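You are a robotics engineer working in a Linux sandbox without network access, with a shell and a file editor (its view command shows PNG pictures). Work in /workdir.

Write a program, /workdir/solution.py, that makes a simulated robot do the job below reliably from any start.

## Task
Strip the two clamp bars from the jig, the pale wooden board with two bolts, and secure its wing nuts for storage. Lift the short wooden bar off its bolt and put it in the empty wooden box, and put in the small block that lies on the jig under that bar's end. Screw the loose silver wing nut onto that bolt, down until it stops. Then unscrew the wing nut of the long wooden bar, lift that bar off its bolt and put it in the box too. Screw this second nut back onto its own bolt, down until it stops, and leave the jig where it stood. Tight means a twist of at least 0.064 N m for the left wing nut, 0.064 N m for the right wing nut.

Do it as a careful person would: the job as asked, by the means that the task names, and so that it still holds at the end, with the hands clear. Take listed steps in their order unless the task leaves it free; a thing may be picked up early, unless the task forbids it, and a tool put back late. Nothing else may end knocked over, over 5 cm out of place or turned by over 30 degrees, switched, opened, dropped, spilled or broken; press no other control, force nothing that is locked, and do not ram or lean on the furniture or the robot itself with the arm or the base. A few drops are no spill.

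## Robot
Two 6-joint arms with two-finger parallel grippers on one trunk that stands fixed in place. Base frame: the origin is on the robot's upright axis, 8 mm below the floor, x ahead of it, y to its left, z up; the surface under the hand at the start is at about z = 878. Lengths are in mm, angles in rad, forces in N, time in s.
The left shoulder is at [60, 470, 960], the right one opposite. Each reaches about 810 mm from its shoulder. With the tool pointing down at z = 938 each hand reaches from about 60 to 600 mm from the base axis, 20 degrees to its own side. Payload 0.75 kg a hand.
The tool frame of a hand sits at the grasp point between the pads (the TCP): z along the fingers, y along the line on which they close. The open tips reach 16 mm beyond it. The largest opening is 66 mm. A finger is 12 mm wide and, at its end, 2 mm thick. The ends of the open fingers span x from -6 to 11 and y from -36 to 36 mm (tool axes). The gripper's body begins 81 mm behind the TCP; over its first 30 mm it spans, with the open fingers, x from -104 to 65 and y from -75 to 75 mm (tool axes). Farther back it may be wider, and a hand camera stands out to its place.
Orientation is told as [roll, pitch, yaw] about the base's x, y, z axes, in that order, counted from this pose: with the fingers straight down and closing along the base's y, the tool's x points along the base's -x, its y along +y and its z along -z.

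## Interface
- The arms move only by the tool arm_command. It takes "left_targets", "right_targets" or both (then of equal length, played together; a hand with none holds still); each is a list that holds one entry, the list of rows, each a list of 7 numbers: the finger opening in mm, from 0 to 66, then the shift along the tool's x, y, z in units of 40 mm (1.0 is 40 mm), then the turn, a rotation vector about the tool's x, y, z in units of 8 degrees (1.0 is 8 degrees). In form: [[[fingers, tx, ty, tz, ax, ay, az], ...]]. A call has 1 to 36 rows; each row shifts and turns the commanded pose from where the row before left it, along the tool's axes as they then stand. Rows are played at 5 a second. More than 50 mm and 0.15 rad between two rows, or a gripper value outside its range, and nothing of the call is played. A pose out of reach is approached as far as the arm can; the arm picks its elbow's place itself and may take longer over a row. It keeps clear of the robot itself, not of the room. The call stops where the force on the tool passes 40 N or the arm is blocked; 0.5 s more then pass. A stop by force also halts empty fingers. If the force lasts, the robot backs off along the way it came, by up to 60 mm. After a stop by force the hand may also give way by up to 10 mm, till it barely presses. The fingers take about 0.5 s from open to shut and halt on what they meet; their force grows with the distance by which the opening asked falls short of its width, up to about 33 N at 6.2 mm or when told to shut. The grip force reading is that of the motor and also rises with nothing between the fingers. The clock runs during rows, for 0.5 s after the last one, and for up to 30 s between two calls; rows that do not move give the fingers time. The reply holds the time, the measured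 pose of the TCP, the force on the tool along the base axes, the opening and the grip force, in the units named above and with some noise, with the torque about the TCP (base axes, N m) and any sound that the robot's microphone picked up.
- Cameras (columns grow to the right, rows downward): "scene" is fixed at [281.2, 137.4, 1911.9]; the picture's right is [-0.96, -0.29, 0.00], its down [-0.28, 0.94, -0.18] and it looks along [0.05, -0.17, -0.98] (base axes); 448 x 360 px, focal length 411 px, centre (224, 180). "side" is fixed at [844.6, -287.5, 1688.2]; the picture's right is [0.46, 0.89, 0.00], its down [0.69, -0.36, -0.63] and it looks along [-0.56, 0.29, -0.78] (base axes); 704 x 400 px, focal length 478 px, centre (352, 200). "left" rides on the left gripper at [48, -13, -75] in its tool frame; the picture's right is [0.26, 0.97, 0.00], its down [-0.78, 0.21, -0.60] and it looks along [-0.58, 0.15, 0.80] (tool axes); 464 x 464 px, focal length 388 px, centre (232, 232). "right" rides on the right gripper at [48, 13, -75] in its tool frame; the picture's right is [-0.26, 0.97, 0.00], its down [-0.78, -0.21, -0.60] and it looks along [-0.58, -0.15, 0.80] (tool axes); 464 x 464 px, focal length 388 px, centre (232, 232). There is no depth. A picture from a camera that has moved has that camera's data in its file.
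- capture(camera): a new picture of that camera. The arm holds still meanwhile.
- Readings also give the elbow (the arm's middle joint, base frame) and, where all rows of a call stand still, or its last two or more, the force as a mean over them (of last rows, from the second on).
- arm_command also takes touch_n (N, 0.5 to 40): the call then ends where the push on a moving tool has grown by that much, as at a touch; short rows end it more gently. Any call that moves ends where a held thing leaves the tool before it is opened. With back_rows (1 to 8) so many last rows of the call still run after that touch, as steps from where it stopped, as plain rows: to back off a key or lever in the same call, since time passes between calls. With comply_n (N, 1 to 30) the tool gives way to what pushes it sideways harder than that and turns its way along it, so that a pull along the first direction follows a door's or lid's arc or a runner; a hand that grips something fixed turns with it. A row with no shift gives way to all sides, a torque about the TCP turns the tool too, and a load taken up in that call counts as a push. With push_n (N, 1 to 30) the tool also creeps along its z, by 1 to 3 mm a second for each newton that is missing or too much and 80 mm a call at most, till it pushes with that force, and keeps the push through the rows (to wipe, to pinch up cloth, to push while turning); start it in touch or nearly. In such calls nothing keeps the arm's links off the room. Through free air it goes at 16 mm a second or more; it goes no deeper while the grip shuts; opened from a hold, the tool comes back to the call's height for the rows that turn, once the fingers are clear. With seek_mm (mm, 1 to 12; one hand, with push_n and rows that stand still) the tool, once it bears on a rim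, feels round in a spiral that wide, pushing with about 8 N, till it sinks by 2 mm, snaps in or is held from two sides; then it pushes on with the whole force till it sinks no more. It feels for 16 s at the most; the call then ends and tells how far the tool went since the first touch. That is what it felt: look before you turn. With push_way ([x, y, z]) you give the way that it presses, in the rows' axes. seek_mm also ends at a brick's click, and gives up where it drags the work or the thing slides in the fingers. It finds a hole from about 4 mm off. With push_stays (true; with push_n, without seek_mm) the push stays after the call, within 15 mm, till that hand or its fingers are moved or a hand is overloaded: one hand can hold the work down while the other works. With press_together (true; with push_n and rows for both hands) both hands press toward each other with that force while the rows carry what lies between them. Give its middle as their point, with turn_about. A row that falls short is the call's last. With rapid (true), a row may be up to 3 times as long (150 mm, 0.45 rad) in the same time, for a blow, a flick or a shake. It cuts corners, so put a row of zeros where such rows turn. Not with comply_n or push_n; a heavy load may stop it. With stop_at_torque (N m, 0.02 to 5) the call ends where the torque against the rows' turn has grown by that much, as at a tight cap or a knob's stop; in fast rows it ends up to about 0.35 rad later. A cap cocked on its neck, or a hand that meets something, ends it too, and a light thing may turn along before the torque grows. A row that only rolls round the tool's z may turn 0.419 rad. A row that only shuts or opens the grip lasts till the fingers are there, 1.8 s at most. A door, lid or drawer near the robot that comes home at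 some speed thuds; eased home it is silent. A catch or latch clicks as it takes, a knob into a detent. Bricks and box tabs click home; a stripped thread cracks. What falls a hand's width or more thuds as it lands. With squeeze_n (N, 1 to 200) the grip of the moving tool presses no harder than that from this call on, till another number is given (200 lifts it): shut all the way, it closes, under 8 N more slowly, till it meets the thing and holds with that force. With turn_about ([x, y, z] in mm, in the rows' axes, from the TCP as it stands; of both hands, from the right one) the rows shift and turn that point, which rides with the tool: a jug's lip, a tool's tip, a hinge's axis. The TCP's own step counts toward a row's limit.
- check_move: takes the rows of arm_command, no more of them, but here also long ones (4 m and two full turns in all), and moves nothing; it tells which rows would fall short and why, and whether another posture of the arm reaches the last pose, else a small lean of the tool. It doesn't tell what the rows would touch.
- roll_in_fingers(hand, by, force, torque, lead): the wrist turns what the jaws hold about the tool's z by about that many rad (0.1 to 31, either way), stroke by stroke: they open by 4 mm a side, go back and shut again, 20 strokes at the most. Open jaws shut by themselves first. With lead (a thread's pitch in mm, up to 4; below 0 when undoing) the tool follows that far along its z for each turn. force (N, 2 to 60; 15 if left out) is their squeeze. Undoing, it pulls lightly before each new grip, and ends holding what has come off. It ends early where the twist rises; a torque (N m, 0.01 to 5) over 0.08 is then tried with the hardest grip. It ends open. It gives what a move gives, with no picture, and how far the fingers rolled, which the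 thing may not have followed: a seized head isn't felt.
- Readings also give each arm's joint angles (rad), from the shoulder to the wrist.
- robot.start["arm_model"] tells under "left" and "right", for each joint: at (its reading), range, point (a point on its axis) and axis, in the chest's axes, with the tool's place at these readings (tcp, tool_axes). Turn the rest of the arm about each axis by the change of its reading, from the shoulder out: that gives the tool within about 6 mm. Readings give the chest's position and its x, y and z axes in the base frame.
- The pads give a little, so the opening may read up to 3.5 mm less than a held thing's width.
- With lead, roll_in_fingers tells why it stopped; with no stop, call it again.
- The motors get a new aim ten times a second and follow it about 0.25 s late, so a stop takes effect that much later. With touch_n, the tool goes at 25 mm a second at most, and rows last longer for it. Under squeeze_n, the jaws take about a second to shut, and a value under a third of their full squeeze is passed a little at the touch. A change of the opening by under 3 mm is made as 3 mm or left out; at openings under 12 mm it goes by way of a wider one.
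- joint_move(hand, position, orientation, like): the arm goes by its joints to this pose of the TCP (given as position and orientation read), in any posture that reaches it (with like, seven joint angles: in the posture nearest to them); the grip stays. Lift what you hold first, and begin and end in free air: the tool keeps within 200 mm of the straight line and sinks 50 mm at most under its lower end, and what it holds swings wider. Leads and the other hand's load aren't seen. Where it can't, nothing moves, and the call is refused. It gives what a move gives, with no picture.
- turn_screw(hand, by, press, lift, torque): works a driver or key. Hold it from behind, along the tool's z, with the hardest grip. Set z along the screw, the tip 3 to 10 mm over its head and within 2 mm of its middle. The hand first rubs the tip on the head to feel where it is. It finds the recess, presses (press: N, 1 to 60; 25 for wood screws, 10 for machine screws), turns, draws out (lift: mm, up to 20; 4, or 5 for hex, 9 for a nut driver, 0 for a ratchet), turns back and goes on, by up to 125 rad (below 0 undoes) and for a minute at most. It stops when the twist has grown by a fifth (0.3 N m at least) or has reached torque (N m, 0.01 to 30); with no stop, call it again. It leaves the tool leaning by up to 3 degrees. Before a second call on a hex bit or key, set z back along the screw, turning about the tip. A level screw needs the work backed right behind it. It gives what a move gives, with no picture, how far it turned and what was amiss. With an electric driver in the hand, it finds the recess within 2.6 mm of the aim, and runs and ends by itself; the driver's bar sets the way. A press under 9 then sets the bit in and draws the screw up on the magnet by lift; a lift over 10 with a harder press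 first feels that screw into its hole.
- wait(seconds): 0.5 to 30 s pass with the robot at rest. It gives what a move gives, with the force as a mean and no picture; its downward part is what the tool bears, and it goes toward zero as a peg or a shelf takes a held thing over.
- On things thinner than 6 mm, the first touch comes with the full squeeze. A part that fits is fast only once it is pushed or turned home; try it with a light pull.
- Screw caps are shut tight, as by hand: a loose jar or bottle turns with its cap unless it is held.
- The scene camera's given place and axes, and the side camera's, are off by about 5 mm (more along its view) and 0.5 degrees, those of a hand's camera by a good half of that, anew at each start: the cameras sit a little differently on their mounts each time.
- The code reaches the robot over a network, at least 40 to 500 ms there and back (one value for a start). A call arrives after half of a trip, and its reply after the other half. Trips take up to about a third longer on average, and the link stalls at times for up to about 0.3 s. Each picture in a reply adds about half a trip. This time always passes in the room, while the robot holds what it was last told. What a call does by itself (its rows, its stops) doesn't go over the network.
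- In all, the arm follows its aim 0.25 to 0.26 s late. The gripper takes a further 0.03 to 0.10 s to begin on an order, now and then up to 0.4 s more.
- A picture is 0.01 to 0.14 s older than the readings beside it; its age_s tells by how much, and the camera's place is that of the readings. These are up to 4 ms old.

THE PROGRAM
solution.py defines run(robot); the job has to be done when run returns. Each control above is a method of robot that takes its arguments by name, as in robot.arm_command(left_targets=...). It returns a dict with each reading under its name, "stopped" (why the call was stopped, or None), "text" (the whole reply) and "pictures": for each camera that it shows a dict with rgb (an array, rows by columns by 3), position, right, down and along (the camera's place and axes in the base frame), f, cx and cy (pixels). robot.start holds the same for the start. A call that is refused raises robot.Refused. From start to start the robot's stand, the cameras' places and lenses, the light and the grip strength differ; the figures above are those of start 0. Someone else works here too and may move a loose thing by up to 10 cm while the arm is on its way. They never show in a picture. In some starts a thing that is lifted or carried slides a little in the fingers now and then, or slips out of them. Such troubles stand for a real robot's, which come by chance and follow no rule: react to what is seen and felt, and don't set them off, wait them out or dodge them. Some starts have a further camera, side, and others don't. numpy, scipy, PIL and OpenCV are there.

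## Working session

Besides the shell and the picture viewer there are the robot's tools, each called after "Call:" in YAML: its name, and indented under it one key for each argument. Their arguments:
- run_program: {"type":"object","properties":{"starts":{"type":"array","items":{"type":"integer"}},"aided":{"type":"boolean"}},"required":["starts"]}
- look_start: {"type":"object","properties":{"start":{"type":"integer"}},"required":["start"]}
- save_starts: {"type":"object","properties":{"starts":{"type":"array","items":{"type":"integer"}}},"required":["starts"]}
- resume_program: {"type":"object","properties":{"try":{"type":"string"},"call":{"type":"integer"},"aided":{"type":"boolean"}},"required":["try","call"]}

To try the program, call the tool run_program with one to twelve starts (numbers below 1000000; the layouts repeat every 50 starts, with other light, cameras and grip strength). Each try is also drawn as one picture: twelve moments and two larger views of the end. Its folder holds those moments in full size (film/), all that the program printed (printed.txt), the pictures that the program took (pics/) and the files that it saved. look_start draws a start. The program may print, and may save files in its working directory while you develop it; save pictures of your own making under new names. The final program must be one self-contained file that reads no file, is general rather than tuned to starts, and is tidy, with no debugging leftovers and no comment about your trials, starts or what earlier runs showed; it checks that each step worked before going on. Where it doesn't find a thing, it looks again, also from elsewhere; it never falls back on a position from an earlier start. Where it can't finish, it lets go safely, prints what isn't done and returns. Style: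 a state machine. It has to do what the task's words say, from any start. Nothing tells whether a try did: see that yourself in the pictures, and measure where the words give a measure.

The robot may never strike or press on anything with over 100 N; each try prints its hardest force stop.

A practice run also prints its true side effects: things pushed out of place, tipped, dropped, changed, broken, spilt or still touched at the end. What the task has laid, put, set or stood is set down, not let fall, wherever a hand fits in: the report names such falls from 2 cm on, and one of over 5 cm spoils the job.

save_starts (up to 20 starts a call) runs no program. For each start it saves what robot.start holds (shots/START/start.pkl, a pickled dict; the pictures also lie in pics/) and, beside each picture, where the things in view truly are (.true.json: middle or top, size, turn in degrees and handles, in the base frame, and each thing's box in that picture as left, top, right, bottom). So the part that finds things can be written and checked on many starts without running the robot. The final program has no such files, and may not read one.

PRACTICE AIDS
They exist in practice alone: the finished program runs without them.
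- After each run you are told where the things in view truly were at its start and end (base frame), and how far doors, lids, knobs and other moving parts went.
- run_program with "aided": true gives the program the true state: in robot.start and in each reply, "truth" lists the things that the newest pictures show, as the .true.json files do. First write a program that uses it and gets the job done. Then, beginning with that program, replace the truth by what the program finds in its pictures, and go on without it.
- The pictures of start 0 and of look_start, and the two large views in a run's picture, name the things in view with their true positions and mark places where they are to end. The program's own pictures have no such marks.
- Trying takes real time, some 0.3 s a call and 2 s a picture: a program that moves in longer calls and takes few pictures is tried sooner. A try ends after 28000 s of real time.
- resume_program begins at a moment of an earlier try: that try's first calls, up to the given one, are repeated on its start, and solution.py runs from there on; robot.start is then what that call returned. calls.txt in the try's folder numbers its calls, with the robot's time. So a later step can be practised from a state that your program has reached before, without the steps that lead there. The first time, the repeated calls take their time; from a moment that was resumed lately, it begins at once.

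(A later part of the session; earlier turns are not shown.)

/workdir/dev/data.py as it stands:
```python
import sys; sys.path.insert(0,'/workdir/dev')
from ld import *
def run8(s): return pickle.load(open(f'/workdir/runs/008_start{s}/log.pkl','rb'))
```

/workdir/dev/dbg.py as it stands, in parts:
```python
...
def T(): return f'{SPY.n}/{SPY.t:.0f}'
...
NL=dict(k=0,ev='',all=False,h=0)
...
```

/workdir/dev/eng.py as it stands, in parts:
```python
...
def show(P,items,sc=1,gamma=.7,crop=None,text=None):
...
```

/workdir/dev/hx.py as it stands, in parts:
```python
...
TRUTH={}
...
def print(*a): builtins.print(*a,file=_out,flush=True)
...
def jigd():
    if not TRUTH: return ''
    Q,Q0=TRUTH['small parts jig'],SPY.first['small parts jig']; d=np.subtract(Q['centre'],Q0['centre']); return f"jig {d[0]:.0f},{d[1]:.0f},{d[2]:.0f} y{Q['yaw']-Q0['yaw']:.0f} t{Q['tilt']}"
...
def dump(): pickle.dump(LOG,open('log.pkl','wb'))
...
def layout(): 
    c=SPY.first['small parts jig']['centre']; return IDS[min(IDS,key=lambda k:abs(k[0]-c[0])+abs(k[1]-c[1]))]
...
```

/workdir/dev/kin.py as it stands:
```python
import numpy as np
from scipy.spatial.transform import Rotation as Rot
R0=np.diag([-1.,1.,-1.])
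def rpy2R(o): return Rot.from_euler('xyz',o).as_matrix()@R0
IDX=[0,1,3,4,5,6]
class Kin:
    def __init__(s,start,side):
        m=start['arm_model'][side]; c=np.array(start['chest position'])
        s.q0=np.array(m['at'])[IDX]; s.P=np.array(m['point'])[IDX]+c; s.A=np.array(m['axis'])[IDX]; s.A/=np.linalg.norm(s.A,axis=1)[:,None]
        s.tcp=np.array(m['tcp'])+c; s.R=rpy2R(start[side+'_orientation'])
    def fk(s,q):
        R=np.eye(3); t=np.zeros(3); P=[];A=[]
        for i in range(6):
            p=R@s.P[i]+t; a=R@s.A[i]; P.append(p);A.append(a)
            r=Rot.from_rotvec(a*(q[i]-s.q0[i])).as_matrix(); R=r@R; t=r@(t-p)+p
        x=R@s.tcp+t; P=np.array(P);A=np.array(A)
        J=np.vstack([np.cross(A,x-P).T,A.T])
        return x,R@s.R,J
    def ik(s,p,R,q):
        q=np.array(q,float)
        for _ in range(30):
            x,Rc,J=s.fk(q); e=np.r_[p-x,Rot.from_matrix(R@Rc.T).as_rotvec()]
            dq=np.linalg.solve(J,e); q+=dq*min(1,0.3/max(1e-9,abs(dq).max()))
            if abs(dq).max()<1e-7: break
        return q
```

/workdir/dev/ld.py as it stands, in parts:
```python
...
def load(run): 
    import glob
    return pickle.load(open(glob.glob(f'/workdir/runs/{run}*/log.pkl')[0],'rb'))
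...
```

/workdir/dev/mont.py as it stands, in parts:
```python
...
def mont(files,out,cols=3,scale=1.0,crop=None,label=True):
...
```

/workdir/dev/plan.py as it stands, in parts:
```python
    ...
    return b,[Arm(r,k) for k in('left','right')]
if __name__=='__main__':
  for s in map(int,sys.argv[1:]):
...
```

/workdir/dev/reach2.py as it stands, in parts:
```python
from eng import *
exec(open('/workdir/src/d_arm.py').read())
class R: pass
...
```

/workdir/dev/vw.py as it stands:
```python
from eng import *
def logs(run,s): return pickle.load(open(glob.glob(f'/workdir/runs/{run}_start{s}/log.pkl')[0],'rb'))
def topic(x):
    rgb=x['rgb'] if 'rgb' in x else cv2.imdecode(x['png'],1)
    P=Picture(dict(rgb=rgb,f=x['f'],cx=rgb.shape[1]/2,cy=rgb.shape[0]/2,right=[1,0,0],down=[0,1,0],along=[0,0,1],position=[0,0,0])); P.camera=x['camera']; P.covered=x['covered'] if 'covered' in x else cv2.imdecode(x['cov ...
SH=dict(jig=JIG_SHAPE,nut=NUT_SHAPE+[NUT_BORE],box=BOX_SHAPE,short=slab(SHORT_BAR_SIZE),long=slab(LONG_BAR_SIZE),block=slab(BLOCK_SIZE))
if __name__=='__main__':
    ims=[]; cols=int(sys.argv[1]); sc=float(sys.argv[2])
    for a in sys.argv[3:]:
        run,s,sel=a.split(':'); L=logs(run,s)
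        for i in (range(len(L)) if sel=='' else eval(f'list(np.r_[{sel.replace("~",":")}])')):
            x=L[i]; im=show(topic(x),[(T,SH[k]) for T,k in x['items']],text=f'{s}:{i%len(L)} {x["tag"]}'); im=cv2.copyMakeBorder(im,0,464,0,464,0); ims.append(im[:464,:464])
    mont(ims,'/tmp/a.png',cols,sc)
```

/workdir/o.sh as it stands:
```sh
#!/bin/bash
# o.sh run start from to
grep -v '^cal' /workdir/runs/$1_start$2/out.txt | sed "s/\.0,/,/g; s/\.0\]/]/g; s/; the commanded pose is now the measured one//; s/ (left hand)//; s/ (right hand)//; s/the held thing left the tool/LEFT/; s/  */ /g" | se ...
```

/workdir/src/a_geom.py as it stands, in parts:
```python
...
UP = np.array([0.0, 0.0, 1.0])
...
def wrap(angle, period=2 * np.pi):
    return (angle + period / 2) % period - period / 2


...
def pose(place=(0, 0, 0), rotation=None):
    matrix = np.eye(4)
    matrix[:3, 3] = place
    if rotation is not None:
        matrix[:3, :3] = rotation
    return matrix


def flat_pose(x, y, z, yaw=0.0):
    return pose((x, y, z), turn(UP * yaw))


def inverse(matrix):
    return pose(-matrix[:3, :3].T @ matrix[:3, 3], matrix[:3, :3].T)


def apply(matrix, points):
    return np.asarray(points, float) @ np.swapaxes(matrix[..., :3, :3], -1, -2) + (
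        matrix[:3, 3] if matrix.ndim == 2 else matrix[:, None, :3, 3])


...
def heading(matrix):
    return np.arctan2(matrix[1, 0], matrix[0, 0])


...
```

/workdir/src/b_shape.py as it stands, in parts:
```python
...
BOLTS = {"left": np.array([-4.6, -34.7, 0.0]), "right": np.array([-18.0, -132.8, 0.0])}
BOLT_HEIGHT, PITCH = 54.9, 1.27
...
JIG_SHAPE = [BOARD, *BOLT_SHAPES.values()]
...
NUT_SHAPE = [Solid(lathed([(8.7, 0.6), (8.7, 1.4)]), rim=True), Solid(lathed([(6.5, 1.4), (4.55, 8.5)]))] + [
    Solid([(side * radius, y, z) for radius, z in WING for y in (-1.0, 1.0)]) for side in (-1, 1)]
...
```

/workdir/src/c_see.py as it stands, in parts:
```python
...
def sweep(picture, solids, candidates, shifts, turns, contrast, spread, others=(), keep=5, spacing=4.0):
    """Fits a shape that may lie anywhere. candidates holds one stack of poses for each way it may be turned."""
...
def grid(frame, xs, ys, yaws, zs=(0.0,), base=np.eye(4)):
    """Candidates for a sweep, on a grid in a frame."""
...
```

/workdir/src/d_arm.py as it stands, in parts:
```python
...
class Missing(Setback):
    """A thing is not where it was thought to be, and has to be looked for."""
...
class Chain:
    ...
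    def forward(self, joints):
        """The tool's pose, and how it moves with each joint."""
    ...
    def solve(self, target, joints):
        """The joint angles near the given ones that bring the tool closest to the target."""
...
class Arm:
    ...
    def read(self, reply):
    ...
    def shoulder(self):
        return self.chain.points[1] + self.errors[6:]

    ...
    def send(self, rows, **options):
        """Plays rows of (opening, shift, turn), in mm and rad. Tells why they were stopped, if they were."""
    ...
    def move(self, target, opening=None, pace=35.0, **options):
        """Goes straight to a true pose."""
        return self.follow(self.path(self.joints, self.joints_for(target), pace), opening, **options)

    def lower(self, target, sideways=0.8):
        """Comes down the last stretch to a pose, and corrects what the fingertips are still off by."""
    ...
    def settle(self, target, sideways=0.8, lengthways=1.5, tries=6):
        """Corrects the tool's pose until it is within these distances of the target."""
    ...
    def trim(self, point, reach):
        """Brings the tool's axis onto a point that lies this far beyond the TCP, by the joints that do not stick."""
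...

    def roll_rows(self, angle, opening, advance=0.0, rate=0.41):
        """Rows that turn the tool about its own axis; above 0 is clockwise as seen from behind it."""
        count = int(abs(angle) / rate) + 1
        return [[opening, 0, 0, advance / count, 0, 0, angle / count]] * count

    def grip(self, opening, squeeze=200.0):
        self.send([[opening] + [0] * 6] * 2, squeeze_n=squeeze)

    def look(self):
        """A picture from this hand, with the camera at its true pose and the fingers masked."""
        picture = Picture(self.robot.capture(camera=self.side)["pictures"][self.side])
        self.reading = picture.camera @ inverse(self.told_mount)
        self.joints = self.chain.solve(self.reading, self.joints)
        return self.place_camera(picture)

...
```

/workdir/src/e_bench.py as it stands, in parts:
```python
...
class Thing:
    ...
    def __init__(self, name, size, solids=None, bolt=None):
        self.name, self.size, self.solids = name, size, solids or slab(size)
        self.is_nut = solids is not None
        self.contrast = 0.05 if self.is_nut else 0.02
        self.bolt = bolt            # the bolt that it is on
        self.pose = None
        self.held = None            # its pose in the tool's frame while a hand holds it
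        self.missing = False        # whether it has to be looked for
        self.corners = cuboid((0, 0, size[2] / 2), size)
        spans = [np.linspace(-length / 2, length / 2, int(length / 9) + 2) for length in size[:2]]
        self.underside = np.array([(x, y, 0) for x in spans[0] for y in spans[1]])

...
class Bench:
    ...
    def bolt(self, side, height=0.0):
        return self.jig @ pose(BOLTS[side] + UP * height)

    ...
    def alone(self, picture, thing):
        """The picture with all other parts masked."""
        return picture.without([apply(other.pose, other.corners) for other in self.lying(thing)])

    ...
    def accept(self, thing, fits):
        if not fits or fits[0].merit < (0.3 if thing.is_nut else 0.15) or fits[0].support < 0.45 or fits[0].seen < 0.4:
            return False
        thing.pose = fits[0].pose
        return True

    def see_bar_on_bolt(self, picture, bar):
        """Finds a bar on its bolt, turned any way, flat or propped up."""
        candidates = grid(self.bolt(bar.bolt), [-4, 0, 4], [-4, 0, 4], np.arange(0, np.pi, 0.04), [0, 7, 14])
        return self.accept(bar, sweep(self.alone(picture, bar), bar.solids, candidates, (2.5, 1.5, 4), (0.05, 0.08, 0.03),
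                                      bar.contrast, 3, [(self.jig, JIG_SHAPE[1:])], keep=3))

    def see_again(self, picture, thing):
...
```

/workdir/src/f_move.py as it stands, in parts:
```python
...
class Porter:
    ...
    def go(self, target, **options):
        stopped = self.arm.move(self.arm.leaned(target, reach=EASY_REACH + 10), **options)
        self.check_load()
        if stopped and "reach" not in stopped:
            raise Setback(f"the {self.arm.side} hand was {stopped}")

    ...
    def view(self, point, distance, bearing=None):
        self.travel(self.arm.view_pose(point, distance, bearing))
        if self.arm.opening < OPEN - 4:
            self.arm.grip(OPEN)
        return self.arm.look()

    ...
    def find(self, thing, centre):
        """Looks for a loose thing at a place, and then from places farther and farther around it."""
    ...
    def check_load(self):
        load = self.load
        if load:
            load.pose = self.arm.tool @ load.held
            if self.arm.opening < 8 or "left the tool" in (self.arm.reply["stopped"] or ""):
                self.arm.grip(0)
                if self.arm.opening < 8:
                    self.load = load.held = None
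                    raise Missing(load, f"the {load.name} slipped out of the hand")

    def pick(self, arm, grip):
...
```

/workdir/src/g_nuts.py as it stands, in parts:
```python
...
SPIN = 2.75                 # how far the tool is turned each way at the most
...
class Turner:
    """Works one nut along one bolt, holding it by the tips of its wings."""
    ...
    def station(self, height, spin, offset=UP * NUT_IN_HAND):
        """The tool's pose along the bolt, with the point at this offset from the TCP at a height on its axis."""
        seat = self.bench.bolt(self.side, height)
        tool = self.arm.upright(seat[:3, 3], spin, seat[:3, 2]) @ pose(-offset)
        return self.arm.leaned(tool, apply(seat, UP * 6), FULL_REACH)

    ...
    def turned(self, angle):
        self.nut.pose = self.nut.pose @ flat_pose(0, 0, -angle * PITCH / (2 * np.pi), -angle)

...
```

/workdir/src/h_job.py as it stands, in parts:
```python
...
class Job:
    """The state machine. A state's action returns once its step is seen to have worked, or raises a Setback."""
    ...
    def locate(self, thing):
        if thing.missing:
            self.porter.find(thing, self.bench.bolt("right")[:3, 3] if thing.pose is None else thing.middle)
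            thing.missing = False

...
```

```bash
cd /workdir; sed -n 24,33p runs/017_start30/calls.txt | cut -c1-200; cat runs/017_start30/printed.txt | head -5; ./o.sh 017 3 4 80 130 | grep -v again; cd dev; python vw.py 3 0.8 017:30:9,10,11 017:11:43,44,5
```

```text
24 46.9 s arm_command
25 47.8 s arm_command
26 48.6 s arm_command
27 49.8 s arm_command
28 52.3 s arm_command
29 53.3 s arm_command
30 55.0 s arm_command
31 56.8 s arm_command
32 58.3 s arm_command
33 58.4 s capture
== 14/35 stow short bar
 7 jig m0.23 s0.91 v0.34 (-1,0,-0.5 y0) jig 0,0,0 y0 t5
26/54 picked short bar l 0.0 26.9 [-0.9 0. 19. ] jig 0,2,0 y0 t5
 10 held m0.47 s0.98 v0.63 [-0.6 0.1 19. ] 1 e0,0,-1 t5
34/65 released; fell 0.0 believed -0.3 e-0,1,-1 t5 jig 0,2,0 y0 t5
45/82 picked short bar r -5.0 26.9 [ 1.8 0. 18.9] jig 0,2,0 y0 t5
 13 held m0.36 s0.87 v0.59 [ 2.5 -0.2 18. ] -5 e-3,-2,-2 t2
52/95 released; fell 3.0 believed 0.6 e-4,-3,1 t0 jig 0,2,0 y0 t5
== 56/102 stow block
 15 jig m0.34 s0.93 v0.52 (-2,2,-0.5 y0) jig 0,2,0 y0 t5
 16 lying block m0.63 s0.85 v1.00 e-1,-0,-1 t5
73/128 picked block r 0.0 19.8 [-0.1 0. 18.4] jig 0,2,0 y0 t5
 20 held m0.35 s0.83 v0.54 [ 0.9 0. 16.8] -1 e-3,-2,-2 t1
80/138 released; fell 1.0 believed -0.2 e-2,-1,0 t0 jig 0,2,0 y0 t5
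== 84/143 start_nut right
 22 jig m0.37 s0.96 v0.53 (-2,2,-0.2 y0) jig 0,2,0 y0 t5
 23 lying right wing nut NO m0.24 s0.30 v1.00 
 24 lying right wing nut NO m0.29 s0.41 v1.00 
 25 lying right wing nut m0.41 s0.74 v1.00 e-4,3,-0 t0
105/181 picked right wing nut l 0.0 26.6 [-1.1 0. 15.4] jig 0,2,0 y0 t5
 29 held m0.32 s0.45 v0.83 [-1.8 -1. 15.5] 4 e-1,1,-3 t13
 30 jig m0.18 s0.92 v0.28 (-1,2,-0.7 y0) jig 0,2,0 y0 t5
 31 117/208 h53.0>54.0 T55 r310 t5 [0.9 3. 8.5] tLLtLttL jig 0,2,0 y0 t5
 32 124/224 h52.7>52.5 T53 r339 t5 [ 0.9 -0.3 21.4] Ltt jig 0,3,0 y0 t5
 33 127/235 h51.2>52.3 T51 r52 t5 [-1.4 0. 19.2] jig 0,3,0 y0 t5
 34 141/267 h50.3>49.7 T50 r211 t5 [ 0.1 -0.2 19.1] tLtt jig -4,4,0 y-1 t5
== 141/267 tighten_nut right
 35 169/339 h45.7>45.6 T46 r37 t5 [ 0. 0.1 18.5] LttLt jig -14,0,0 y2 t5
 36 196/416 h40.0>39.5 T39 r210 t5 [-0.6 0.4 18.8] LttLtt jig 2,-2,0 y-5 t5
 37 224/485 h36.2>35.9 T37 r210 t5 [-0.2 0.6 18.2] LLttLt jig -3,-2,0 y-5 t5
 ! 236 525.1 ['stopped in row 26: LEFT']
 38 249/555 h30.4>31.1 T31 r160 t5 [-4.7 2.7 18.3] tLttt jig -10,7,0 y-4 t5
 39 277/629 h26.0>26.4 T27 r284 t5 [-1.4 0.1 21.1] tLtttL jig -21,7,0 y-2 t5
 40 293/671 NO m0.36 s0.55 v1.00 ; m0.02 s0.25 v0.24 h23.3>23.7 T24 r348 t5 [-3.3 -1.1 16.3] tL jig 93,-92,0 y-71 t5
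 41 294/671 NO m0.36 s0.55 v1.00 ; m0.02 s0.24 v0.25 h23.7>24.1 T24 r348 t5 [-3.1 -1.1 15.9] jig 93,-92,0 y-71 t5
setback while trying to screw the loose nut down: the right wing nut is not where it should be on its bolt
== 294/671 tighten_nut right
 42 299/682 NO m0.43 s0.63 v1.00 ; m0.01 s0.16 v0.22 h24.1>25.0 T24 r348 t5 [ 1.1 5.4 42.5] jig 93,-92,0 y-71 t5
 43 300/682 NO m0.43 s0.65 v1.00 ; m0.01 s0.15 v0.23 h25.0>25.1 T24 r348 t5 [ 1.2 5.4 42.4] jig 93,-92,0 y-71 t5
setback while trying to screw the loose nut down: the right wing nut is not where it should be on its bolt
not done: screw the loose nut down
not done: unscrew the long bar's nut
not done: put the long bar in the box
not done: start the second nut on its bolt
not done: screw the second nut down
not done: leave the jig where it stood
END 302/690 jig 93,-92,0 y-71 t5
```

View /tmp/a.png

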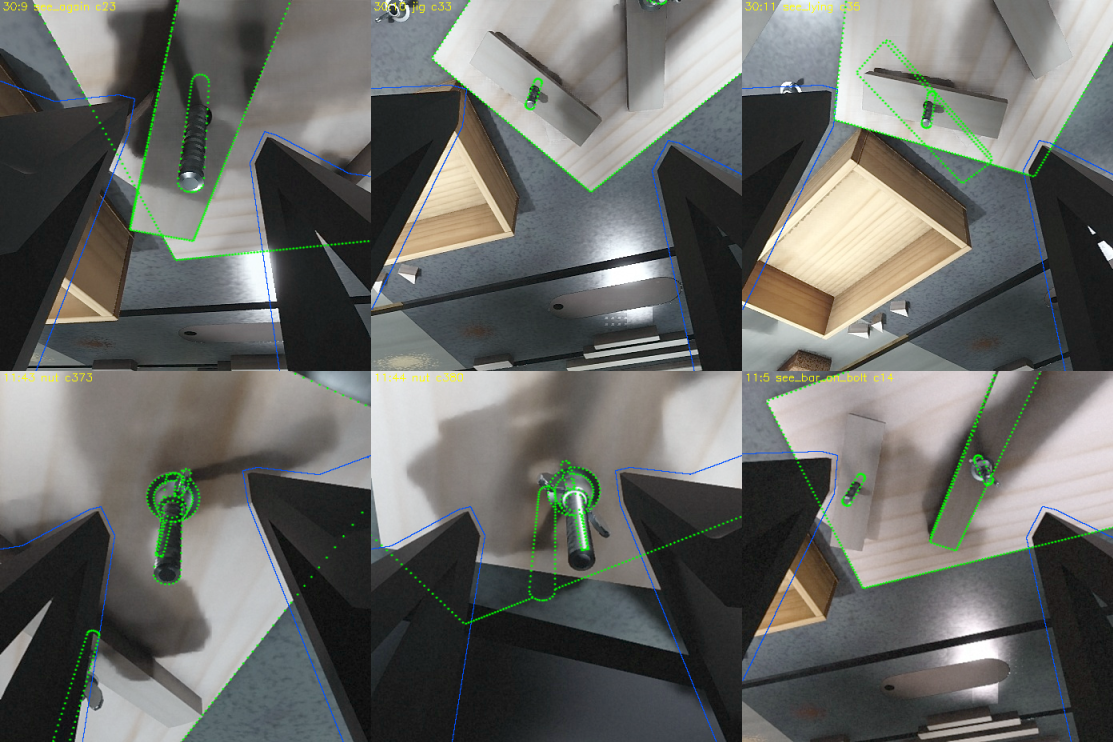

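```bash
cd /workdir; python - <<'E'
p='/workdir/src/f_move.py'; s=open(p).read()
s=s.replace('''            if self.arm.opening < 8 or "left the tool" in (self.arm.reply["stopped"] or ""):
                self.arm.grip(0)
                if self.arm.opening < 8:
                    self.load = load.held = None
                    raise Missing(load, f"the {load.name} slipped out of the hand")
''','''            if self.arm.opening < 9 or "left the tool" in (self.arm.reply["stopped"] or ""):
                self.arm.grip(0)
                if self.arm.opening < 9:
                    self.load = load.held = None
                    self.arm.grip(30)
                    raise Missing(load, f"the {load.name} slipped out of the hand")
''')
s=s.replace('''        if stopped and "reach" not in stopped:''','''        if stopped and "reach" not in stopped and "left the tool" not in stopped:''')
open(p,'w').write(s)
p='/workdir/src/e_bench.py'; s=open(p).read()
s=s.replace('''        candidates = grid(self.bolt(bar.bolt), [-4, 0, 4], [-4, 0, 4], np.arange(0, np.pi, 0.04), [0, 7, 14])
        return self.accept(bar, sweep(self.alone(picture, bar), bar.solids, candidates, (2.5, 1.5, 4), (0.05, 0.08, 0.03),
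                                      bar.contrast, 3, [(self.jig, JIG_SHAPE[1:])], keep=3))
''','''        foot = self.bolt(bar.bolt)
        candidates = [grid(foot @ flat_pose(0, 0, 0, yaw), [-4, 0, 4], [0], [0], [0, 5, 10, 15])[0]
                      for yaw in np.arange(0, np.pi, 0.03)]
        fits = sweep(self.alone(picture, bar), bar.solids, candidates, (2, 0.6, 2), (0.04, 0.06, 0.02), bar.contrast, 3,
                     [(self.jig, JIG_SHAPE[1:])])
        return self.accept(bar, [fit for fit in fits if abs(apply(inverse(fit.pose), foot[:3, 3])[1]) < 5])
''')
open(p,'w').write(s)
p='/workdir/src/h_job.py'; s=open(p).read()
s=s.replace('''        if thing.missing:
            self.porter.find(''','''        if thing.missing and thing.home_bolt and not thing.is_nut:
            thing.bolt = thing.home_bolt
            picture = self.porter.view(self.bench.bolt(thing.bolt)[:3, 3], 270)
            thing.missing = not self.bench.see_bar_on_bolt(picture, thing)
        if thing.missing:
            self.porter.find(''')
open(p,'w').write(s)
p='/workdir/src/e_bench.py'; s=open(p).read()
s=s.replace("        self.pose = None\n","        self.home_bolt = bolt\n        self.pose = None\n",1)
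open(p,'w').write(s)
p='/workdir/src/d_arm.py'; s=open(p).read()
s=s.replace('''    def roll_rows(self''','''    def dip_row(self, depth, opening):
        """A row that moves the aim along the tool's axis by the elbow alone, which sticks less than the shoulder."""
        tool, slopes = self.chain.forward(self.joints)
        change = np.zeros(6)
        change[2:] = np.linalg.solve(np.vstack([tool[:3, 2] @ slopes[:3, 2:], slopes[3:, 2:]]), [depth, 0, 0, 0])
        return [opening, *(tool[:3, :3].T @ slopes[:3] @ change), 0, 0, 0]

    def roll_rows(self''')
open(p,'w').write(s)
E
cat > dev/x9.py <<'E'
TRIES=3
DATA=[]
def stroke_x(self,way,Z,press,flange,tag):
    a,b,n=self.arm,self.bench,self.nut; ev=''
    base=apply(inverse(a.tool),n.pose[:3,3]); off=UP*Z
    slant=np.linalg.norm((a.tool-self.station(self.height,a.spin,off))[:3,2])
    if abs(base[2]-Z)>3.5 or np.hypot(*base[:2])>6 or slant>.035:
        ev='L' if abs(base[2]-Z)>3.5 else 'S' if slant>.035 else 'X'
        above=self.station(self.height+9,a.spin,off); a.move(above,50,pace=15.); a.settle(above,2.5,5.,2); a.lower(self.station(self.height,a.spin,off))
    elif np.hypot(*apply(inverse(a.tool),n.middle)[:2])>1.8: a.trim(n.middle,base[2]-8); ev='t'
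    tips=a.spin+heading(inverse(a.tool)@n.pose)+np.pi/2*(not flange); c=-way*1.33
    ang=c+wrap(tips-c,np.pi)-a.spin
    if abs(ang)>.06: a.send(a.roll_rows(ang,50))
    d=dict(tag=tag,way=way,ev=ev,p0=apply(inverse(a.tool),n.pose[:3,3]),jig0=b.jig,tool0=a.tool,q0=a.joints,h0=self.height,slant=slant,lean=np.linalg.norm(a.tool[:3,2]+b.jig[:3,2]))
    a.grip(0); d['o0']=a.opening; d['tool1']=a.tool; d['f0']=a.force
    if a.opening<(13 if flange else 23): print('MISS',tag,d['p0'],a.opening); a.grip(50); self.look(); return
    angle=way*np.pi if way*a.spin<=SPIN-np.pi else way*np.pi/2-a.spin
    if press: a.send([a.dip_row(press,0)])
    d['f1']=a.force; d['tool2']=a.tool
    a.send(a.roll_rows(angle,0,max(angle,0)*PITCH/2/np.pi)); d['o1']=a.opening; d['f2']=a.force; d['tool3']=a.tool; d['tilt']=TRUTH['small parts jig']['tilt']
    a.send([a.dip_row(-press,50)]+a.roll_rows(-way*np.pi,50)); self.turned(angle); self.look()
    d.update(jig1=b.jig,tool4=a.tool,q1=a.joints,p1=apply(inverse(a.tool),n.pose[:3,3]),h1=self.height); DATA.append(d); pickle.dump(DATA,open('data.pkl','wb'))
VAR=dict(shallow=(19,0,0),deep=(11,0,0),shallowP=(19,4,0),deepP=(11,4,0),flange=(9,0,1))
def run_to_x(self,goal):
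    while self.height>goal: stroke_x(self,1,17,4,0,'start')
Turner.run_to=run_to_x
def tn(job,side):
    t=Turner(job.porter,side); names=list(VAR); k=layout()%5; names=names[k:]+names[:k]; NL['k']=.5
    for way in(1,-1):
        for v in names:
            for i in range(11): stroke_x(t,way,*VAR[v],v)
            print(way,v,T(),jigd())
    raise SystemError('done')
Job.tighten_nut=tn
E
./mkx.sh dev/dbg.py dev/x9.py
```

```text
(no output)
```

Call:
run_program:
  starts: [11,3,30,0]
  aided: true

```text
start 11: the program ran to its end; ended at 283 s after 171 calls; force stops 0; side effects: none; picture: runs/018_start11/film.png
truly, at the start (base frame, mm): short hold-down bar middle [366.0, -13.0, 897.0], turned -29.0 degrees; kit box top [411.0, -208.0, 868.0], turned -88.0 degrees; heel block middle [381.0, -39.0, 886.0], turned -58.0 degrees; small parts jig middle [378.0, 121.0, 898.0], turned -88.0 degrees; long hold-down bar middle [371.0, 89.0, 885.0], turned -34.0 degrees; left wing nut middle [373.0, 86.0, 914.0], turned -88.0 degrees; right wing nut middle [278.0, -112.0, 871.0], turned -88.0 degrees; kit box middle [411.0, -208.0, 893.0], turned -88.0 degrees; pine offcut middle [558.0, -274.0, 870.0], turned -123.0 degrees; pine offcut middle [565.0, -318.0, 870.0], turned -7.0 degrees; pine offcut middle [558.0, -364.0, 870.0], turned -132.0 degrees
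truly, at the end (base frame, mm): short hold-down bar middle [418.0, -255.0, 874.0], turned 2.0 degrees; kit box top [411.0, -208.0, 868.0], turned -88.0 degrees; heel block middle [424.0, -150.0, 875.0], turned -179.0 degrees; small parts jig middle [378.0, 125.0, 898.0], turned -88.0 degrees; long hold-down bar middle [373.0, 93.0, 885.0], turned -35.0 degrees; left wing nut middle [374.0, 90.0, 914.0], turned -88.0 degrees; right wing nut middle [362.0, -8.0, 936.0], turned 45.0 degrees; kit box middle [411.0, -208.0, 893.0], turned -88.0 degrees; pine offcut middle [558.0, -364.0, 870.0], turned -132.0 degrees; pine offcut middle [565.0, -318.0, 870.0], turned -7.0 degrees; pine offcut middle [558.0, -274.0, 870.0], turned -123.0 degrees; table insert middle [706.0, -19.0, 858.0], turned -88.0 degrees; sanding block middle [572.0, -543.0, 878.0], turned -80.0 degrees

start 3: the program ran to its end; ended at 1439 s after 854 calls; force stops 0; side effects: jig was pushed out of place; hold down was dragged, not carried; picture: runs/018_start3/film.png
truly, at the start (base frame, mm): short hold-down bar middle [323.0, 41.0, 897.0], turned -31.0 degrees; kit box top [361.0, -155.0, 868.0], turned -90.0 degrees; heel block middle [337.0, 15.0, 886.0], turned -60.0 degrees; small parts jig middle [339.0, 175.0, 897.0], turned -90.0 degrees; long hold-down bar middle [331.0, 143.0, 885.0], turned -36.0 degrees; left wing nut middle [333.0, 140.0, 913.0], turned -90.0 degrees; kit box middle [361.0, -155.0, 893.0], turned -90.0 degrees; right wing nut middle [231.0, -55.0, 871.0], turned -90.0 degrees; pine offcut middle [505.0, -226.0, 870.0], turned -125.0 degrees; pine offcut middle [511.0, -271.0, 870.0], turned -9.0 degrees; pine offcut middle [502.0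, -316.0, 870.0], turned -133.0 degrees
truly, at the end (base frame, mm): short hold-down bar middle [367.0, -224.0, 874.0], turned 177.0 degrees; kit box top [364.0, -180.0, 868.0], turned -94.0 degrees; heel block middle [373.0, -109.0, 875.0], turned -93.0 degrees; small parts jig middle [393.0, 140.0, 897.0], turned -113.0 degrees; long hold-down bar middle [373.0, 114.0, 885.0], turned -61.0 degrees; right wing nut middle [320.0, 27.0, 935.0], turned 45.0 degrees; left wing nut middle [373.0, 111.0, 913.0], turned -113.0 degrees; kit box middle [364.0, -180.0, 893.0], turned -94.0 degrees; pine offcut middle [505.0, -226.0, 870.0], turned -125.0 degrees; pine offcut middle [502.0, -316.0, 870.0], turned -133.0 degrees; pine offcut middle [511.0, -271.0, 870.0], turned -9.0 degrees; sanding block middle [510.0, -496.0, 878.0], turned -82.0 degrees; table insert middle [662.0, 24.0, 858.0], turned -90.0 degrees; shortest gable log middle [761.0, 24.0, 873.0], turned -90.0 degrees

start 30: the program ran to its end; ended at 916 s after 547 calls; force stops 0; side effects: offcut was pushed out of place; kit box was pushed out of place; jig was pushed out of place; hold down was dragged, not carried; picture: runs/018_start30/film.png
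truly, at the start (base frame, mm): short hold-down bar middle [387.0, 101.0, 904.0], turned -25.0 degrees; kit box top [448.0, -90.0, 875.0], turned -84.0 degrees; heel block middle [404.0, 77.0, 894.0], turned -53.0 degrees; small parts jig middle [388.0, 236.0, 905.0], turned -84.0 degrees; long hold-down bar middle [384.0, 203.0, 892.0], turned -30.0 degrees; left wing nut middle [386.0, 201.0, 921.0], turned -84.0 degrees; right wing nut middle [307.0, -5.0, 878.0], turned -84.0 degrees; kit box middle [448.0, -90.0, 900.0], turned -84.0 degrees; pine offcut middle [599.0, -143.0, 878.0], turned -119.0 degrees; pine offcut middle [610.0, -187.0, 878.0], turned -2.0 degrees; pine offcut middle [606.0, -233.0, 878.0], turned -127.0 degrees
truly, at the end (base frame, mm): short hold-down bar middle [346.0, -327.0, 881.0], turned -135.0 degrees; kit box top [313.0, -307.0, 875.0], turned -46.0 degrees; heel block middle [280.0, -254.0, 883.0], turned -46.0 degrees; small parts jig middle [388.0, -38.0, 905.0], turned 105.0 degrees; long hold-down bar middle [387.0, -5.0, 892.0], turned 155.0 degrees; kit box middle [313.0, -307.0, 900.0], turned -46.0 degrees; right wing nut middle [372.0, 95.0, 905.0], turned -136.0 degrees; pine offcut middle [537.0, -252.0, 878.0], turned 82.0 degrees; left wing nut middle [385.0, -3.0, 921.0], turned 105.0 degrees; pine offcut middle [606.0, -233.0, 878.0], turned -127.0 degrees; sanding block middle [635.0, -411.0, 885.0], turned -76.0 degrees; pine offcut middle [612.0, -188.0, 878.0], turned -4.0 degrees

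start 0: the program ran to its end; ended at 327 s after 196 calls; force stops 0; side effects: none; picture: runs/018_start0/film.png
truly, at the start (base frame, mm): short hold-down bar middle [405.0, 2.0, 912.0], turned -34.0 degrees; kit box top [435.0, -195.0, 883.0], turned -93.0 degrees; heel block middle [418.0, -24.0, 901.0], turned -62.0 degrees; small parts jig middle [427.0, 135.0, 912.0], turned -93.0 degrees; long hold-down bar middle [418.0, 104.0, 900.0], turned -39.0 degrees; right wing nut middle [310.0, -90.0, 886.0], turned -93.0 degrees; left wing nut middle [420.0, 101.0, 928.0], turned -93.0 degrees; kit box middle [435.0, -195.0, 908.0], turned -93.0 degrees; pine offcut middle [574.0, -270.0, 888.0], turned -128.0 degrees; pine offcut middle [580.0, -317.0, 885.0], turned -11.0 degrees
truly, at the end (base frame, mm): short hold-down bar middle [440.0, -243.0, 889.0], turned -3.0 degrees; kit box top [435.0, -195.0, 883.0], turned -93.0 degrees; heel block middle [450.0, -129.0, 890.0], turned -93.0 degrees; small parts jig middle [420.0, 135.0, 912.0], turned -94.0 degrees; long hold-down bar middle [410.0, 104.0, 900.0], turned -41.0 degrees; right wing nut middle [389.0, 4.0, 950.0], turned 54.0 degrees; kit box middle [435.0, -195.0, 908.0], turned -93.0 degrees; left wing nut middle [412.0, 101.0, 928.0], turned -94.0 degrees; pine offcut middle [574.0, -270.0, 888.0], turned -128.0 degrees; pine offcut middle [580.0, -317.0, 885.0], turned -11.0 degrees; pine offcut middle [569.0, -362.0, 885.0], turned -136.0 degrees; table insert middle [743.0, -29.0, 873.0], turned -93.0 degrees
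```

```bash
cd /workdir; for s in 11 0; do ./o.sh 018 $s 1 200 130 | tail -12; done; cat > dev/an.py <<'E'
from eng import *
import itertools
def load(r,s): return pickle.load(open(f'/workdir/runs/{r}_start{s}/data.pkl','rb'))
def dy(d): return np.degrees(wrap(heading(d['jig1'])-heading(d['jig0'])))
if __name__=='__main__':
  for s in sys.argv[2:]:
    try: D=load(sys.argv[1],s)
    except Exception: continue
    print('start',s,'lean',np.degrees(np.mean([d['lean'] for d in D])).round(1))
    for k,g in itertools.groupby(D,key=lambda d:(d['tag'],d['way'])):
        g=list(g); sh=apply(g[-1]['jig1'],BOLTS['right'])-apply(g[0]['jig0'],BOLTS['right'])
        print(f'{k[0]:9}{k[1]:2}',' '.join(f"{d['ev']}{dy(d):.0f}".replace('-0','0') for d in g),sh[:2].round(0))
E
cd dev; python an.py 018 3 30
```

```text
 ! 164 275.2 ['left hand out of reach, approached as far as the arm can: row 1 (row 1: the arm would meet the other arm; short by 
 ! 165 276.0 ['left hand out of reach, approached as far as the arm can: row 1 (row 1: the arm would meet the other arm; short by 
 ! 166 276.9 ['left hand out of reach, approached as far as the arm can: row 1 (row 1: the arm would meet the other arm; short by 
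setback while trying to screw the loose nut down: row 1 steps farther than a row can; nothing moved
 ! 167 277.9 ['right hand out of reach, approached as far as the arm can: row 1 (row 1: the arm would meet the other arm; short by
not done: screw the loose nut down
not done: unscrew the long bar's nut
not done: put the long bar in the box
not done: start the second nut on its bolt
not done: screw the second nut down
not done: leave the jig where it stood
END 168/283 jig 0,4,0 y0 t5
 ! 188 319.2 ['right hand out of reach, approached as far as the arm can: row 1 (row 1: the arm would meet the other arm; short by
 ! 189 320.2 ['right hand out of reach, approached as far as the arm can: row 1 (row 1: the arm would meet the other arm; short by
 ! 190 321.1 ['right hand out of reach, approached as far as the arm can: row 1 (row 1: the arm would meet the other arm; short by
 ! 191 322.0 ['right hand out of reach, approached as far as the arm can: row 1 (row 1: the arm would meet the other arm; short by
setback while trying to screw the loose nut down: row 1 steps farther than a row can; nothing moved
not done: screw the loose nut down
not done: unscrew the long bar's nut
not done: put the long bar in the box
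not done: start the second nut on its bolt
not done: screw the second nut down
not done: leave the jig where it stood
END 193/327 jig -7,0,0 y-1 t5
start 3 lean 0.4
start     1 L0 0 0 0 0 0 [-2.  0.]
deepP     1 0 0 0 0 0 0 0 0 0 0 0 [ 1. -1.]
flange    1 L0 0 0 0 0 0 0 0 0 0 0 [-2.  1.]
shallow   1 L0 0 0 0 0 0 0 L0 L0 0 0 [-0.  3.]
deep      1 L0 1 0 0 -28 S-1 0 L0 0 0 0 [ 3. -2.]
shallowP  1 L0 0 0 0 0 0 L1 0 t0 t0 t0 [ 2. -3.]
deepP    -1 L0 L0 0 0 t1 t0 S0 L0 L0 L0 L0 [ 2. -8.]
flange   -1 0 0 0 0 0 0 L0 0 L0 0 0 [ 3. -2.]
shallow  -1 L0 L0 0 L0 0 0 0 0 L1 L0 L0 [-5. -1.]
deep     -1 L0 0 0 L0 t0 0 0 L0 L0 0 0 [ 3. -2.]
shallowP -1 L0 0 L0 0 0 0 L0 L0 0 L0 L0 [ 1. -2.]
start 30 lean 0.5
start     1 L0 L0 0 0 0 0 [-1.  1.]
shallow   1 L0 0 0 0 0 0 0 0 0 0 0 [-2. -3.]
deep      1 L0 0 0 L1 0 0 t0 t0 0 0 0 [ 0. -2.]
shallowP  1 L0 0 L0 L0 0 L0 0 0 0 0 0 [-1. -4.]
deepP     1 L0 L0 L0 t0 0 0 0 0 0 0 -1 [ 2. -3.]
flange    1 0 -14 0 0 -1 0 -1 0 0 -1 t-1 [-4.  1.]
shallow  -1 L0 0 [1. 3.]
shallow   1 t-1 -1 t-1 t0 0 t0 t0 S0 -26 [-15.  -0.]
```

```bash
cd /workdir; ./o.sh 018 30 5 22 110;echo ..; ./o.sh 018 30 1 200 130 | tail -22 | grep -v 'not done'; cd dev; python - <<'E'
from an import *
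np.set_printoptions(precision=1,suppress=True)
for s,sl in((30,slice(-13,None)),(3,slice(28,39)),(3,slice(83,94)),(3,slice(50,57))):
    print(s)
    for d in load('018',s)[sl]:
        z=[d[f'tool{i}'][2,3]-d['tool0'][2,3] for i in range(1,5)]
        print(d['tag'][:8],d['way'],d['ev'] or '.',f"h{d['h0']:.1f}",d['p0'],f"{d['p1'][2]:.1f}",d['o0'],d['o1'],np.array(z),f"jz{d['jig1'][2,3]-d['jig0'][2,3]:.1f} f{d['f0'][2]:.0f},{d['f1'][2]:.0f},{d['f2'][2]:.0f} {dy(d):.0f}".replace('  ',' '))
E
```

```text
 7 jig m0.24 s0.94 v0.35 (-0,0,-0.3 y0) jig 0,0,0 y0 t5
 8 again short bar m0.50 s0.84 v0.88 e-1,0,1 t11
 9 again short bar m0.49 s0.87 v0.69 e-1,0,1 t11
28/53 picked short bar l 0.0 26.9 [-0.2 0. 16.5] jig -1,1,0 y0 t5
 10 held m0.48 s0.93 v0.64 [ 0.4 -0.1 16.2] 0 e-2,1,1 t4
35/64 released; fell 0.0 believed 0.5 e-2,0,0 t5 jig -1,1,0 y0 t5
 11 again short bar m0.65 s0.85 v1.00 e-1,0,-2 t5
 12 again short bar m0.37 s0.74 v0.69 e-1,2,-2 t5
47/82 picked short bar r -10.0 26.6 [ 1.4 0. 18.4] jig 1,1,0 y1 t5
 13 held m0.35 s0.86 v0.54 [ 2.9 0.1 17.1] -10 e-4,-2,-3 t1
54/93 released; fell 1.0 believed -0.1 e-4,-3,-2 t0 jig 1,1,0 y1 t5
 14 again short bar m0.74 s0.94 v1.00 e-4,-0,-1 t0
== 58/100 stow block
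 15 jig m0.27 s0.93 v0.38 (-0,1,-0.2 y0) jig 1,1,0 y1 t5
 16 lying block m0.71 s0.90 v1.00 e-1,0,-0 t5
 17 again block m0.68 s0.94 v1.00 e-1,0,-0 t5
 18 again block m0.73 s0.84 v1.00 e-1,0,-0 t5
 19 again block m0.62 s0.78 v1.00 e-2,0,0 t5
..
1 shallow 206/346 jig -2,-1,0 y1 t5
1 deep 262/443 jig -3,-4,0 y1 t5
1 shallowP 333/554 jig -4,-8,0 y1 t5
1 deepP 405/665 jig 0,-11,0 y0 t5
1 flange 459/762 jig 36,-17,0 y-17 t5
 33 477/794 NO m0.41 s0.50 v1.00 ; m0.01 s0.14 v0.15 h17.0>18.1 T16 r277 t5 [-0.2 1.4 16. ] tLtttLtt jig -62,-20,0 y26 t5
 34 478/794 NO m0.41 s0.53 v1.00 ; m0.01 s0.18 v0.16 h18.1>18.6 T16 r277 t5 [ 0.1 1.3 15.5] jig -62,-20,0 y26 t5
setback while trying to screw the loose nut down: the right wing nut is not where it should be on its bolt
MISS shallow [ 1.5 0.3 15.1] 17.0
 35 482/803 NO m0.39 s0.54 v1.00 ; m0.02 s0.32 v0.15 h18.6>18.0 T17 r277 t5 [ 2.2 -0.4 15.5] jig -62,-21,0 y27 t5
 36 483/803 NO m0.39 s0.55 v1.00 ; m0.02 s0.30 v0.14 h18.0>17.5 T17 r277 t5 [ 2. -0.4 15.9] jig -62,-21,0 y27 t5
setback while trying to screw the loose nut down: the right wing nut is not where it should be on its bolt
 37 544/905 NO m0.39 s0.50 v1.00 ; m0.00 s0.12 v0.17 h11.6>11.0 T8 r119 t5 [ 0.4 -4.6 15.9] ttLttLtt jig 0,-274,0 y189 t5
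 38 545/905 NO m0.38 s0.46 v1.00 ; m-0.00 s0.11 v0.19 h11.0>9.5 T8 r119 t5 [-0.1 -4.6 17.4] jig 0,-274,0 y189 t5
setback while trying to screw the loose nut down: the right wing nut is not where it should be on its bolt
END 547/916 jig 0,-274,0 y189 t5
30
flange 1 . h16.9 [ 0.7 -0.2  6.5] 6.5 15.4 15.1 [ 0.   0.   0.  -0.5] jz-0.1 f1,1,4 -1
flange 1 t h16.2 [ 0.2 -1.1  5.2] 6.1 13.9 13.4 [0.  0.  0.  0.1] jz0.1 f2,2,2 -1
shallow -1 L h15.6 [-0.9  2.5 19.4] 18.6 28.1 28.1 [ 0.1  0.1  0.2 -1.2] jz-0.8 f5,5,11 -0
shallow -1 . h15.6 [ 0.4  1.3 18.3] 17.7 28.1 28.1 [0.  0.  0.5 0.7] jz0.7 f2,2,8 0
shallow 1 t h17.5 [-0.4  1.3 16.3] 16.8 27.6 26.6 [ 0.   0.  -0.2 -0.3] jz0.1 f2,2,1 -1
shallow 1 . h16.4 [ 0.9  1.1 16.6] 16.2 26.9 25.9 [-0.1 -0.1 -0.1 -0.2] jz0.1 f-1,-1,1 -1
shallow 1 t h16.2 [-0.3  1.2 16.1] 15.9 27.1 26.4 [ 0.2  0.2 -0.7 -0.8] jz-0.1 f-1,-1,2 -1
shallow 1 t h15.6 [ 0.1  0.7 15.9] 16.2 26.9 26.9 [ 0.   0.  -0.5 -0.6] jz-0.2 f3,3,1 -0
shallow 1 . h14.8 [ 0.1  1.2 16.3] 16.5 26.9 26.6 [ 0.   0.  -0.6 -0.6] jz-0.3 f4,4,1 -0
shallow 1 t h14.1 [ 0.8  0.6 16.5] 16.2 26.9 26.6 [-0.1 -0.1 -0.6 -0.6] jz0.1 f0,0,4 -0
shallow 1 t h14.2 [ 0.9 -0.5 16.2] 15.9 26.6 26.4 [-0.4 -0.4 -1.  -1.1] jz0.0 f0,0,2 -0
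shallow 1 S h13.0 [-0.3  0.  17.7] 15.7 28.1 16.1 [-0.  -0.  -0.3 -1.7] jz1.5 f6,6,3 -0
shallow 1 . h12.5 [ 0.8  0.8 15.4] 14.9 27.1 17.3 [ 0.   0.  -0.9 -1.2] jz-1.2 f2,2,4 -26
3
shallow 1 L h36.1 [-0.9  0.5 16.2] 16.7 26.9 26.9 [-0.2 -0.2 -0.4 -0.9] jz-0.1 f1,1,1 -0
shallow 1 . h34.7 [ 1.2 -0.6 16.7] 16.2 26.9 26.6 [ 0.2  0.2 -0.4 -0.6] jz0.2 f3,3,3 0
shallow 1 . h34.5 [-0.2  0.7 16.2] 16.3 26.9 26.6 [ 0.   0.  -0.8 -0.9] jz-0.2 f-0,-0,4 -0
shallow 1 . h33.6 [ 0.6 -0.4 16.3] 16.2 26.6 26.6 [ 0.1  0.1 -0.1 -0.3] jz0.1 f3,3,-1 -0
shallow 1 . h33.2 [ 0.8  1.  16.2] 16.1 26.9 26.6 [-0.1 -0.1 -0.2 -0.4] jz-0.1 f1,1,3 0
shallow 1 . h33.0 [ 0.4  1.1 16.1] 16.4 26.9 26.9 [ 0.1  0.1 -0.5 -0.5] jz0.2 f0,0,2 0
shallow 1 . h32.1 [ 0.1  0.1 16.4] 15.3 26.9 26.6 [-0.  -0.  -0.7 -2.1] jz-0.4 f-1,-1,6 -0
shallow 1 L h31.5 [-0.7  0.4 17.5] 14.7 26.9 26.6 [-0.9 -0.9 -2.  -2.6] jz0.4 f4,4,2 -0
shallow 1 L h31.2 [ 1.7 -0.2 18.6] 16.2 28.2 28.2 [-0.1 -0.1 -1.2 -3.5] jz0.0 f5,5,7 0
shallow 1 . h30.3 [-0.4 -1.6 16.2] 16.0 26.9 26.6 [ 0.1  0.1 -0.3 -0.5] jz-0.0 f2,2,6 -0
shallow 1 . h29.9 [ 1.2  0.5 16. ] 15.2 26.9 26.6 [ 0.1  0.1 -0.7 -1.8] jz-0.2 f1,1,4 0
3
shallow -1 L h29.2 [ 0.7  0.2 15.2] 14.4 26.6 26.2 [ 0.   0.   0.2 -0.7] jz-0.4 f3,3,2 -0
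shallow -1 L h29.7 [-0.2 -0.3 17.1] 15.9 26.9 26.6 [-0.6 -0.6 -0.4 -0.2] jz0.4 f-0,-0,-0 0
shallow -1 . h30.3 [-0.5 -0.4 15.9] 15.0 26.9 26.6 [0.1 0.1 0.1 0.1] jz0.5 f-0,-0,4 0
shallow -1 L h31.0 [-0.1 -0.6 18.8] 18.3 28.2 28.2 [ 0.   0.   0.3 -0.3] jz-0.3 f2,2,8 0
shallow -1 . h31.4 [ 0.9 -0.  18.3] 17.2 28.2 28.2 [-0.3 -0.3  0.3 -0.4] jz-0.7 f0,0,6 -0
shallow -1 . h32.3 [-0.8 -1.  17.2] 16.2 27.2 26.6 [-0.3 -0.3 -0.5 -0.6] jz-0.1 f1,1,5 -0
shallow -1 . h32.9 [-0.7  0.  16.2] 15.6 26.9 26.6 [-0.  -0.   0.2 -0.2] jz-0.0 f1,1,4 0
shallow -1 . h33.4 [-0.2  1.  15.6] 14.4 26.6 26.2 [ 0.   0.   0.2 -0.2] jz1.4 f2,2,5 0
shallow -1 L h33.7 [-1.1 -1.3 15.4] 15.4 26.6 26.2 [-0.  -0.   0.   0.3] jz-0.8 f3,3,2 1
shallow -1 L h34.6 [-0.1  0.4 18.5] 13.3 26.2 26.2 [-2.1 -2.1 -3.5 -4.2] jz0.8 f4,4,5 -0
shallow -1 L h35.2 [ 0.9  0.4 17.3] 15.1 26.2 26.2 [-1.2 -1.2 -1.9 -1.7] jz-1.4 f0,0,-1 -0
3
shallowP 1 L h22.0 [-0.5  1.3 17.7] 17.7 28.2 26.2 [ 0.1 -1.2 -2.9 -0.5] jz-1.2 f0,5,1 -0
shallowP 1 . h21.6 [ 0.4  1.  17.8] 16.9 28.2 25.9 [ 0.2  0.3 -4.4 -2.1] jz-0.1 f-0,9,8 -0
shallowP 1 . h20.7 [ 0.2 -0.  17. ] 17.5 26.9 26.2 [ 0.  -1.4 -2.3  0.1] jz0.1 f1,6,3 0
shallowP 1 . h20.3 [-0.2  0.2 17.5] 17.2 26.2 25.9 [-0.3 -2.6 -3.8 -0.9] jz0.0 f2,8,1 -0
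shallowP 1 . h19.6 [ 0.5  2.  17.2] 15.5 26.9 25.9 [-0.2 -1.  -3.4 -2.3] jz0.1 f-1,7,3 0
shallowP 1 . h19.1 [ 0.7  0.4 15.5] 15.3 26.6 26.2 [-0.  -0.2 -1.6 -0.8] jz-0.2 f0,7,2 0
shallowP 1 L h18.6 [-0.2 -0.1 16.3] 16.8 26.9 26.2 [ 0.1 -0.4 -1.6 -0.7] jz-0.5 f-0,8,3 1
```

```bash
cd /workdir/dev; python - <<'E'
from an import *
np.set_printoptions(precision=1,suppress=True)
for s in (3,30):
    for d in load('018',s):
        z=[d[f'tool{i}'][2,3]-d['tool0'][2,3] for i in range(1,5)]
        if abs(dy(d))>3 or abs(d['o0']-d['o1'])>2.5: print(s,d['tag'][:8],d['way'],d['ev'] or '.',f"h{d['h0']:.1f}",d['p0'],d['p1'],d['o0'],d['o1'],np.array(z),f"t{d['tilt']} f{d['f0'][2]:.0f},{d['f1'][2]:.0f},{d['f2'][2]:.0f} {dy(d):.0f} lean {np.degrees(d['lean']):.1f}".replace('  ',' '))
from vw import *
ims=[]
for r,s,ii in(('018',30,(33,35,37)),('017',11,(42,43,44)),('017',3,(39,40))):
    L=logs(r,s)
    for i in ii:
        x=L[i]; N=x['items'][1][0]; ims.append(show(topic(x),[(N,NUT_SHAPE[2:])],2,crop=(apply(N,(0,0,12)),65),text=f'{s}:{i}'))
mont(ims,'/tmp/a.png',4,1)
E
```

```text
3 deep 1 . h26.8 [-0.6  0.5  8.9] [ 0.7 -1.2  8.4] 25.0 24.6 [-0.1 -0.1 -0.6 -1.5] t4 f3,3,2 -28 lean 0.1
30 flange 1 . h21.2 [-0.   1.4  7.8] [-0.1  0.5  8. ] 15.4 15.1 [ 0.   0.  -0.1 -0.3] t4 f-0,-0,3 -14 lean 0.7
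30 shallow 1 S h13.0 [-0.3  0.  17.7] [-0.8 -0.  15.7] 28.1 16.1 [-0.  -0.  -0.3 -1.7] t5 f6,6,3 -0 lean 0.2
30 shallow 1 . h12.5 [ 0.8  0.8 15.4] [-0.3  2.  14.9] 27.1 17.3 [ 0.   0.  -0.9 -1.2] t3 f2,2,4 -26 lean 0.4
```

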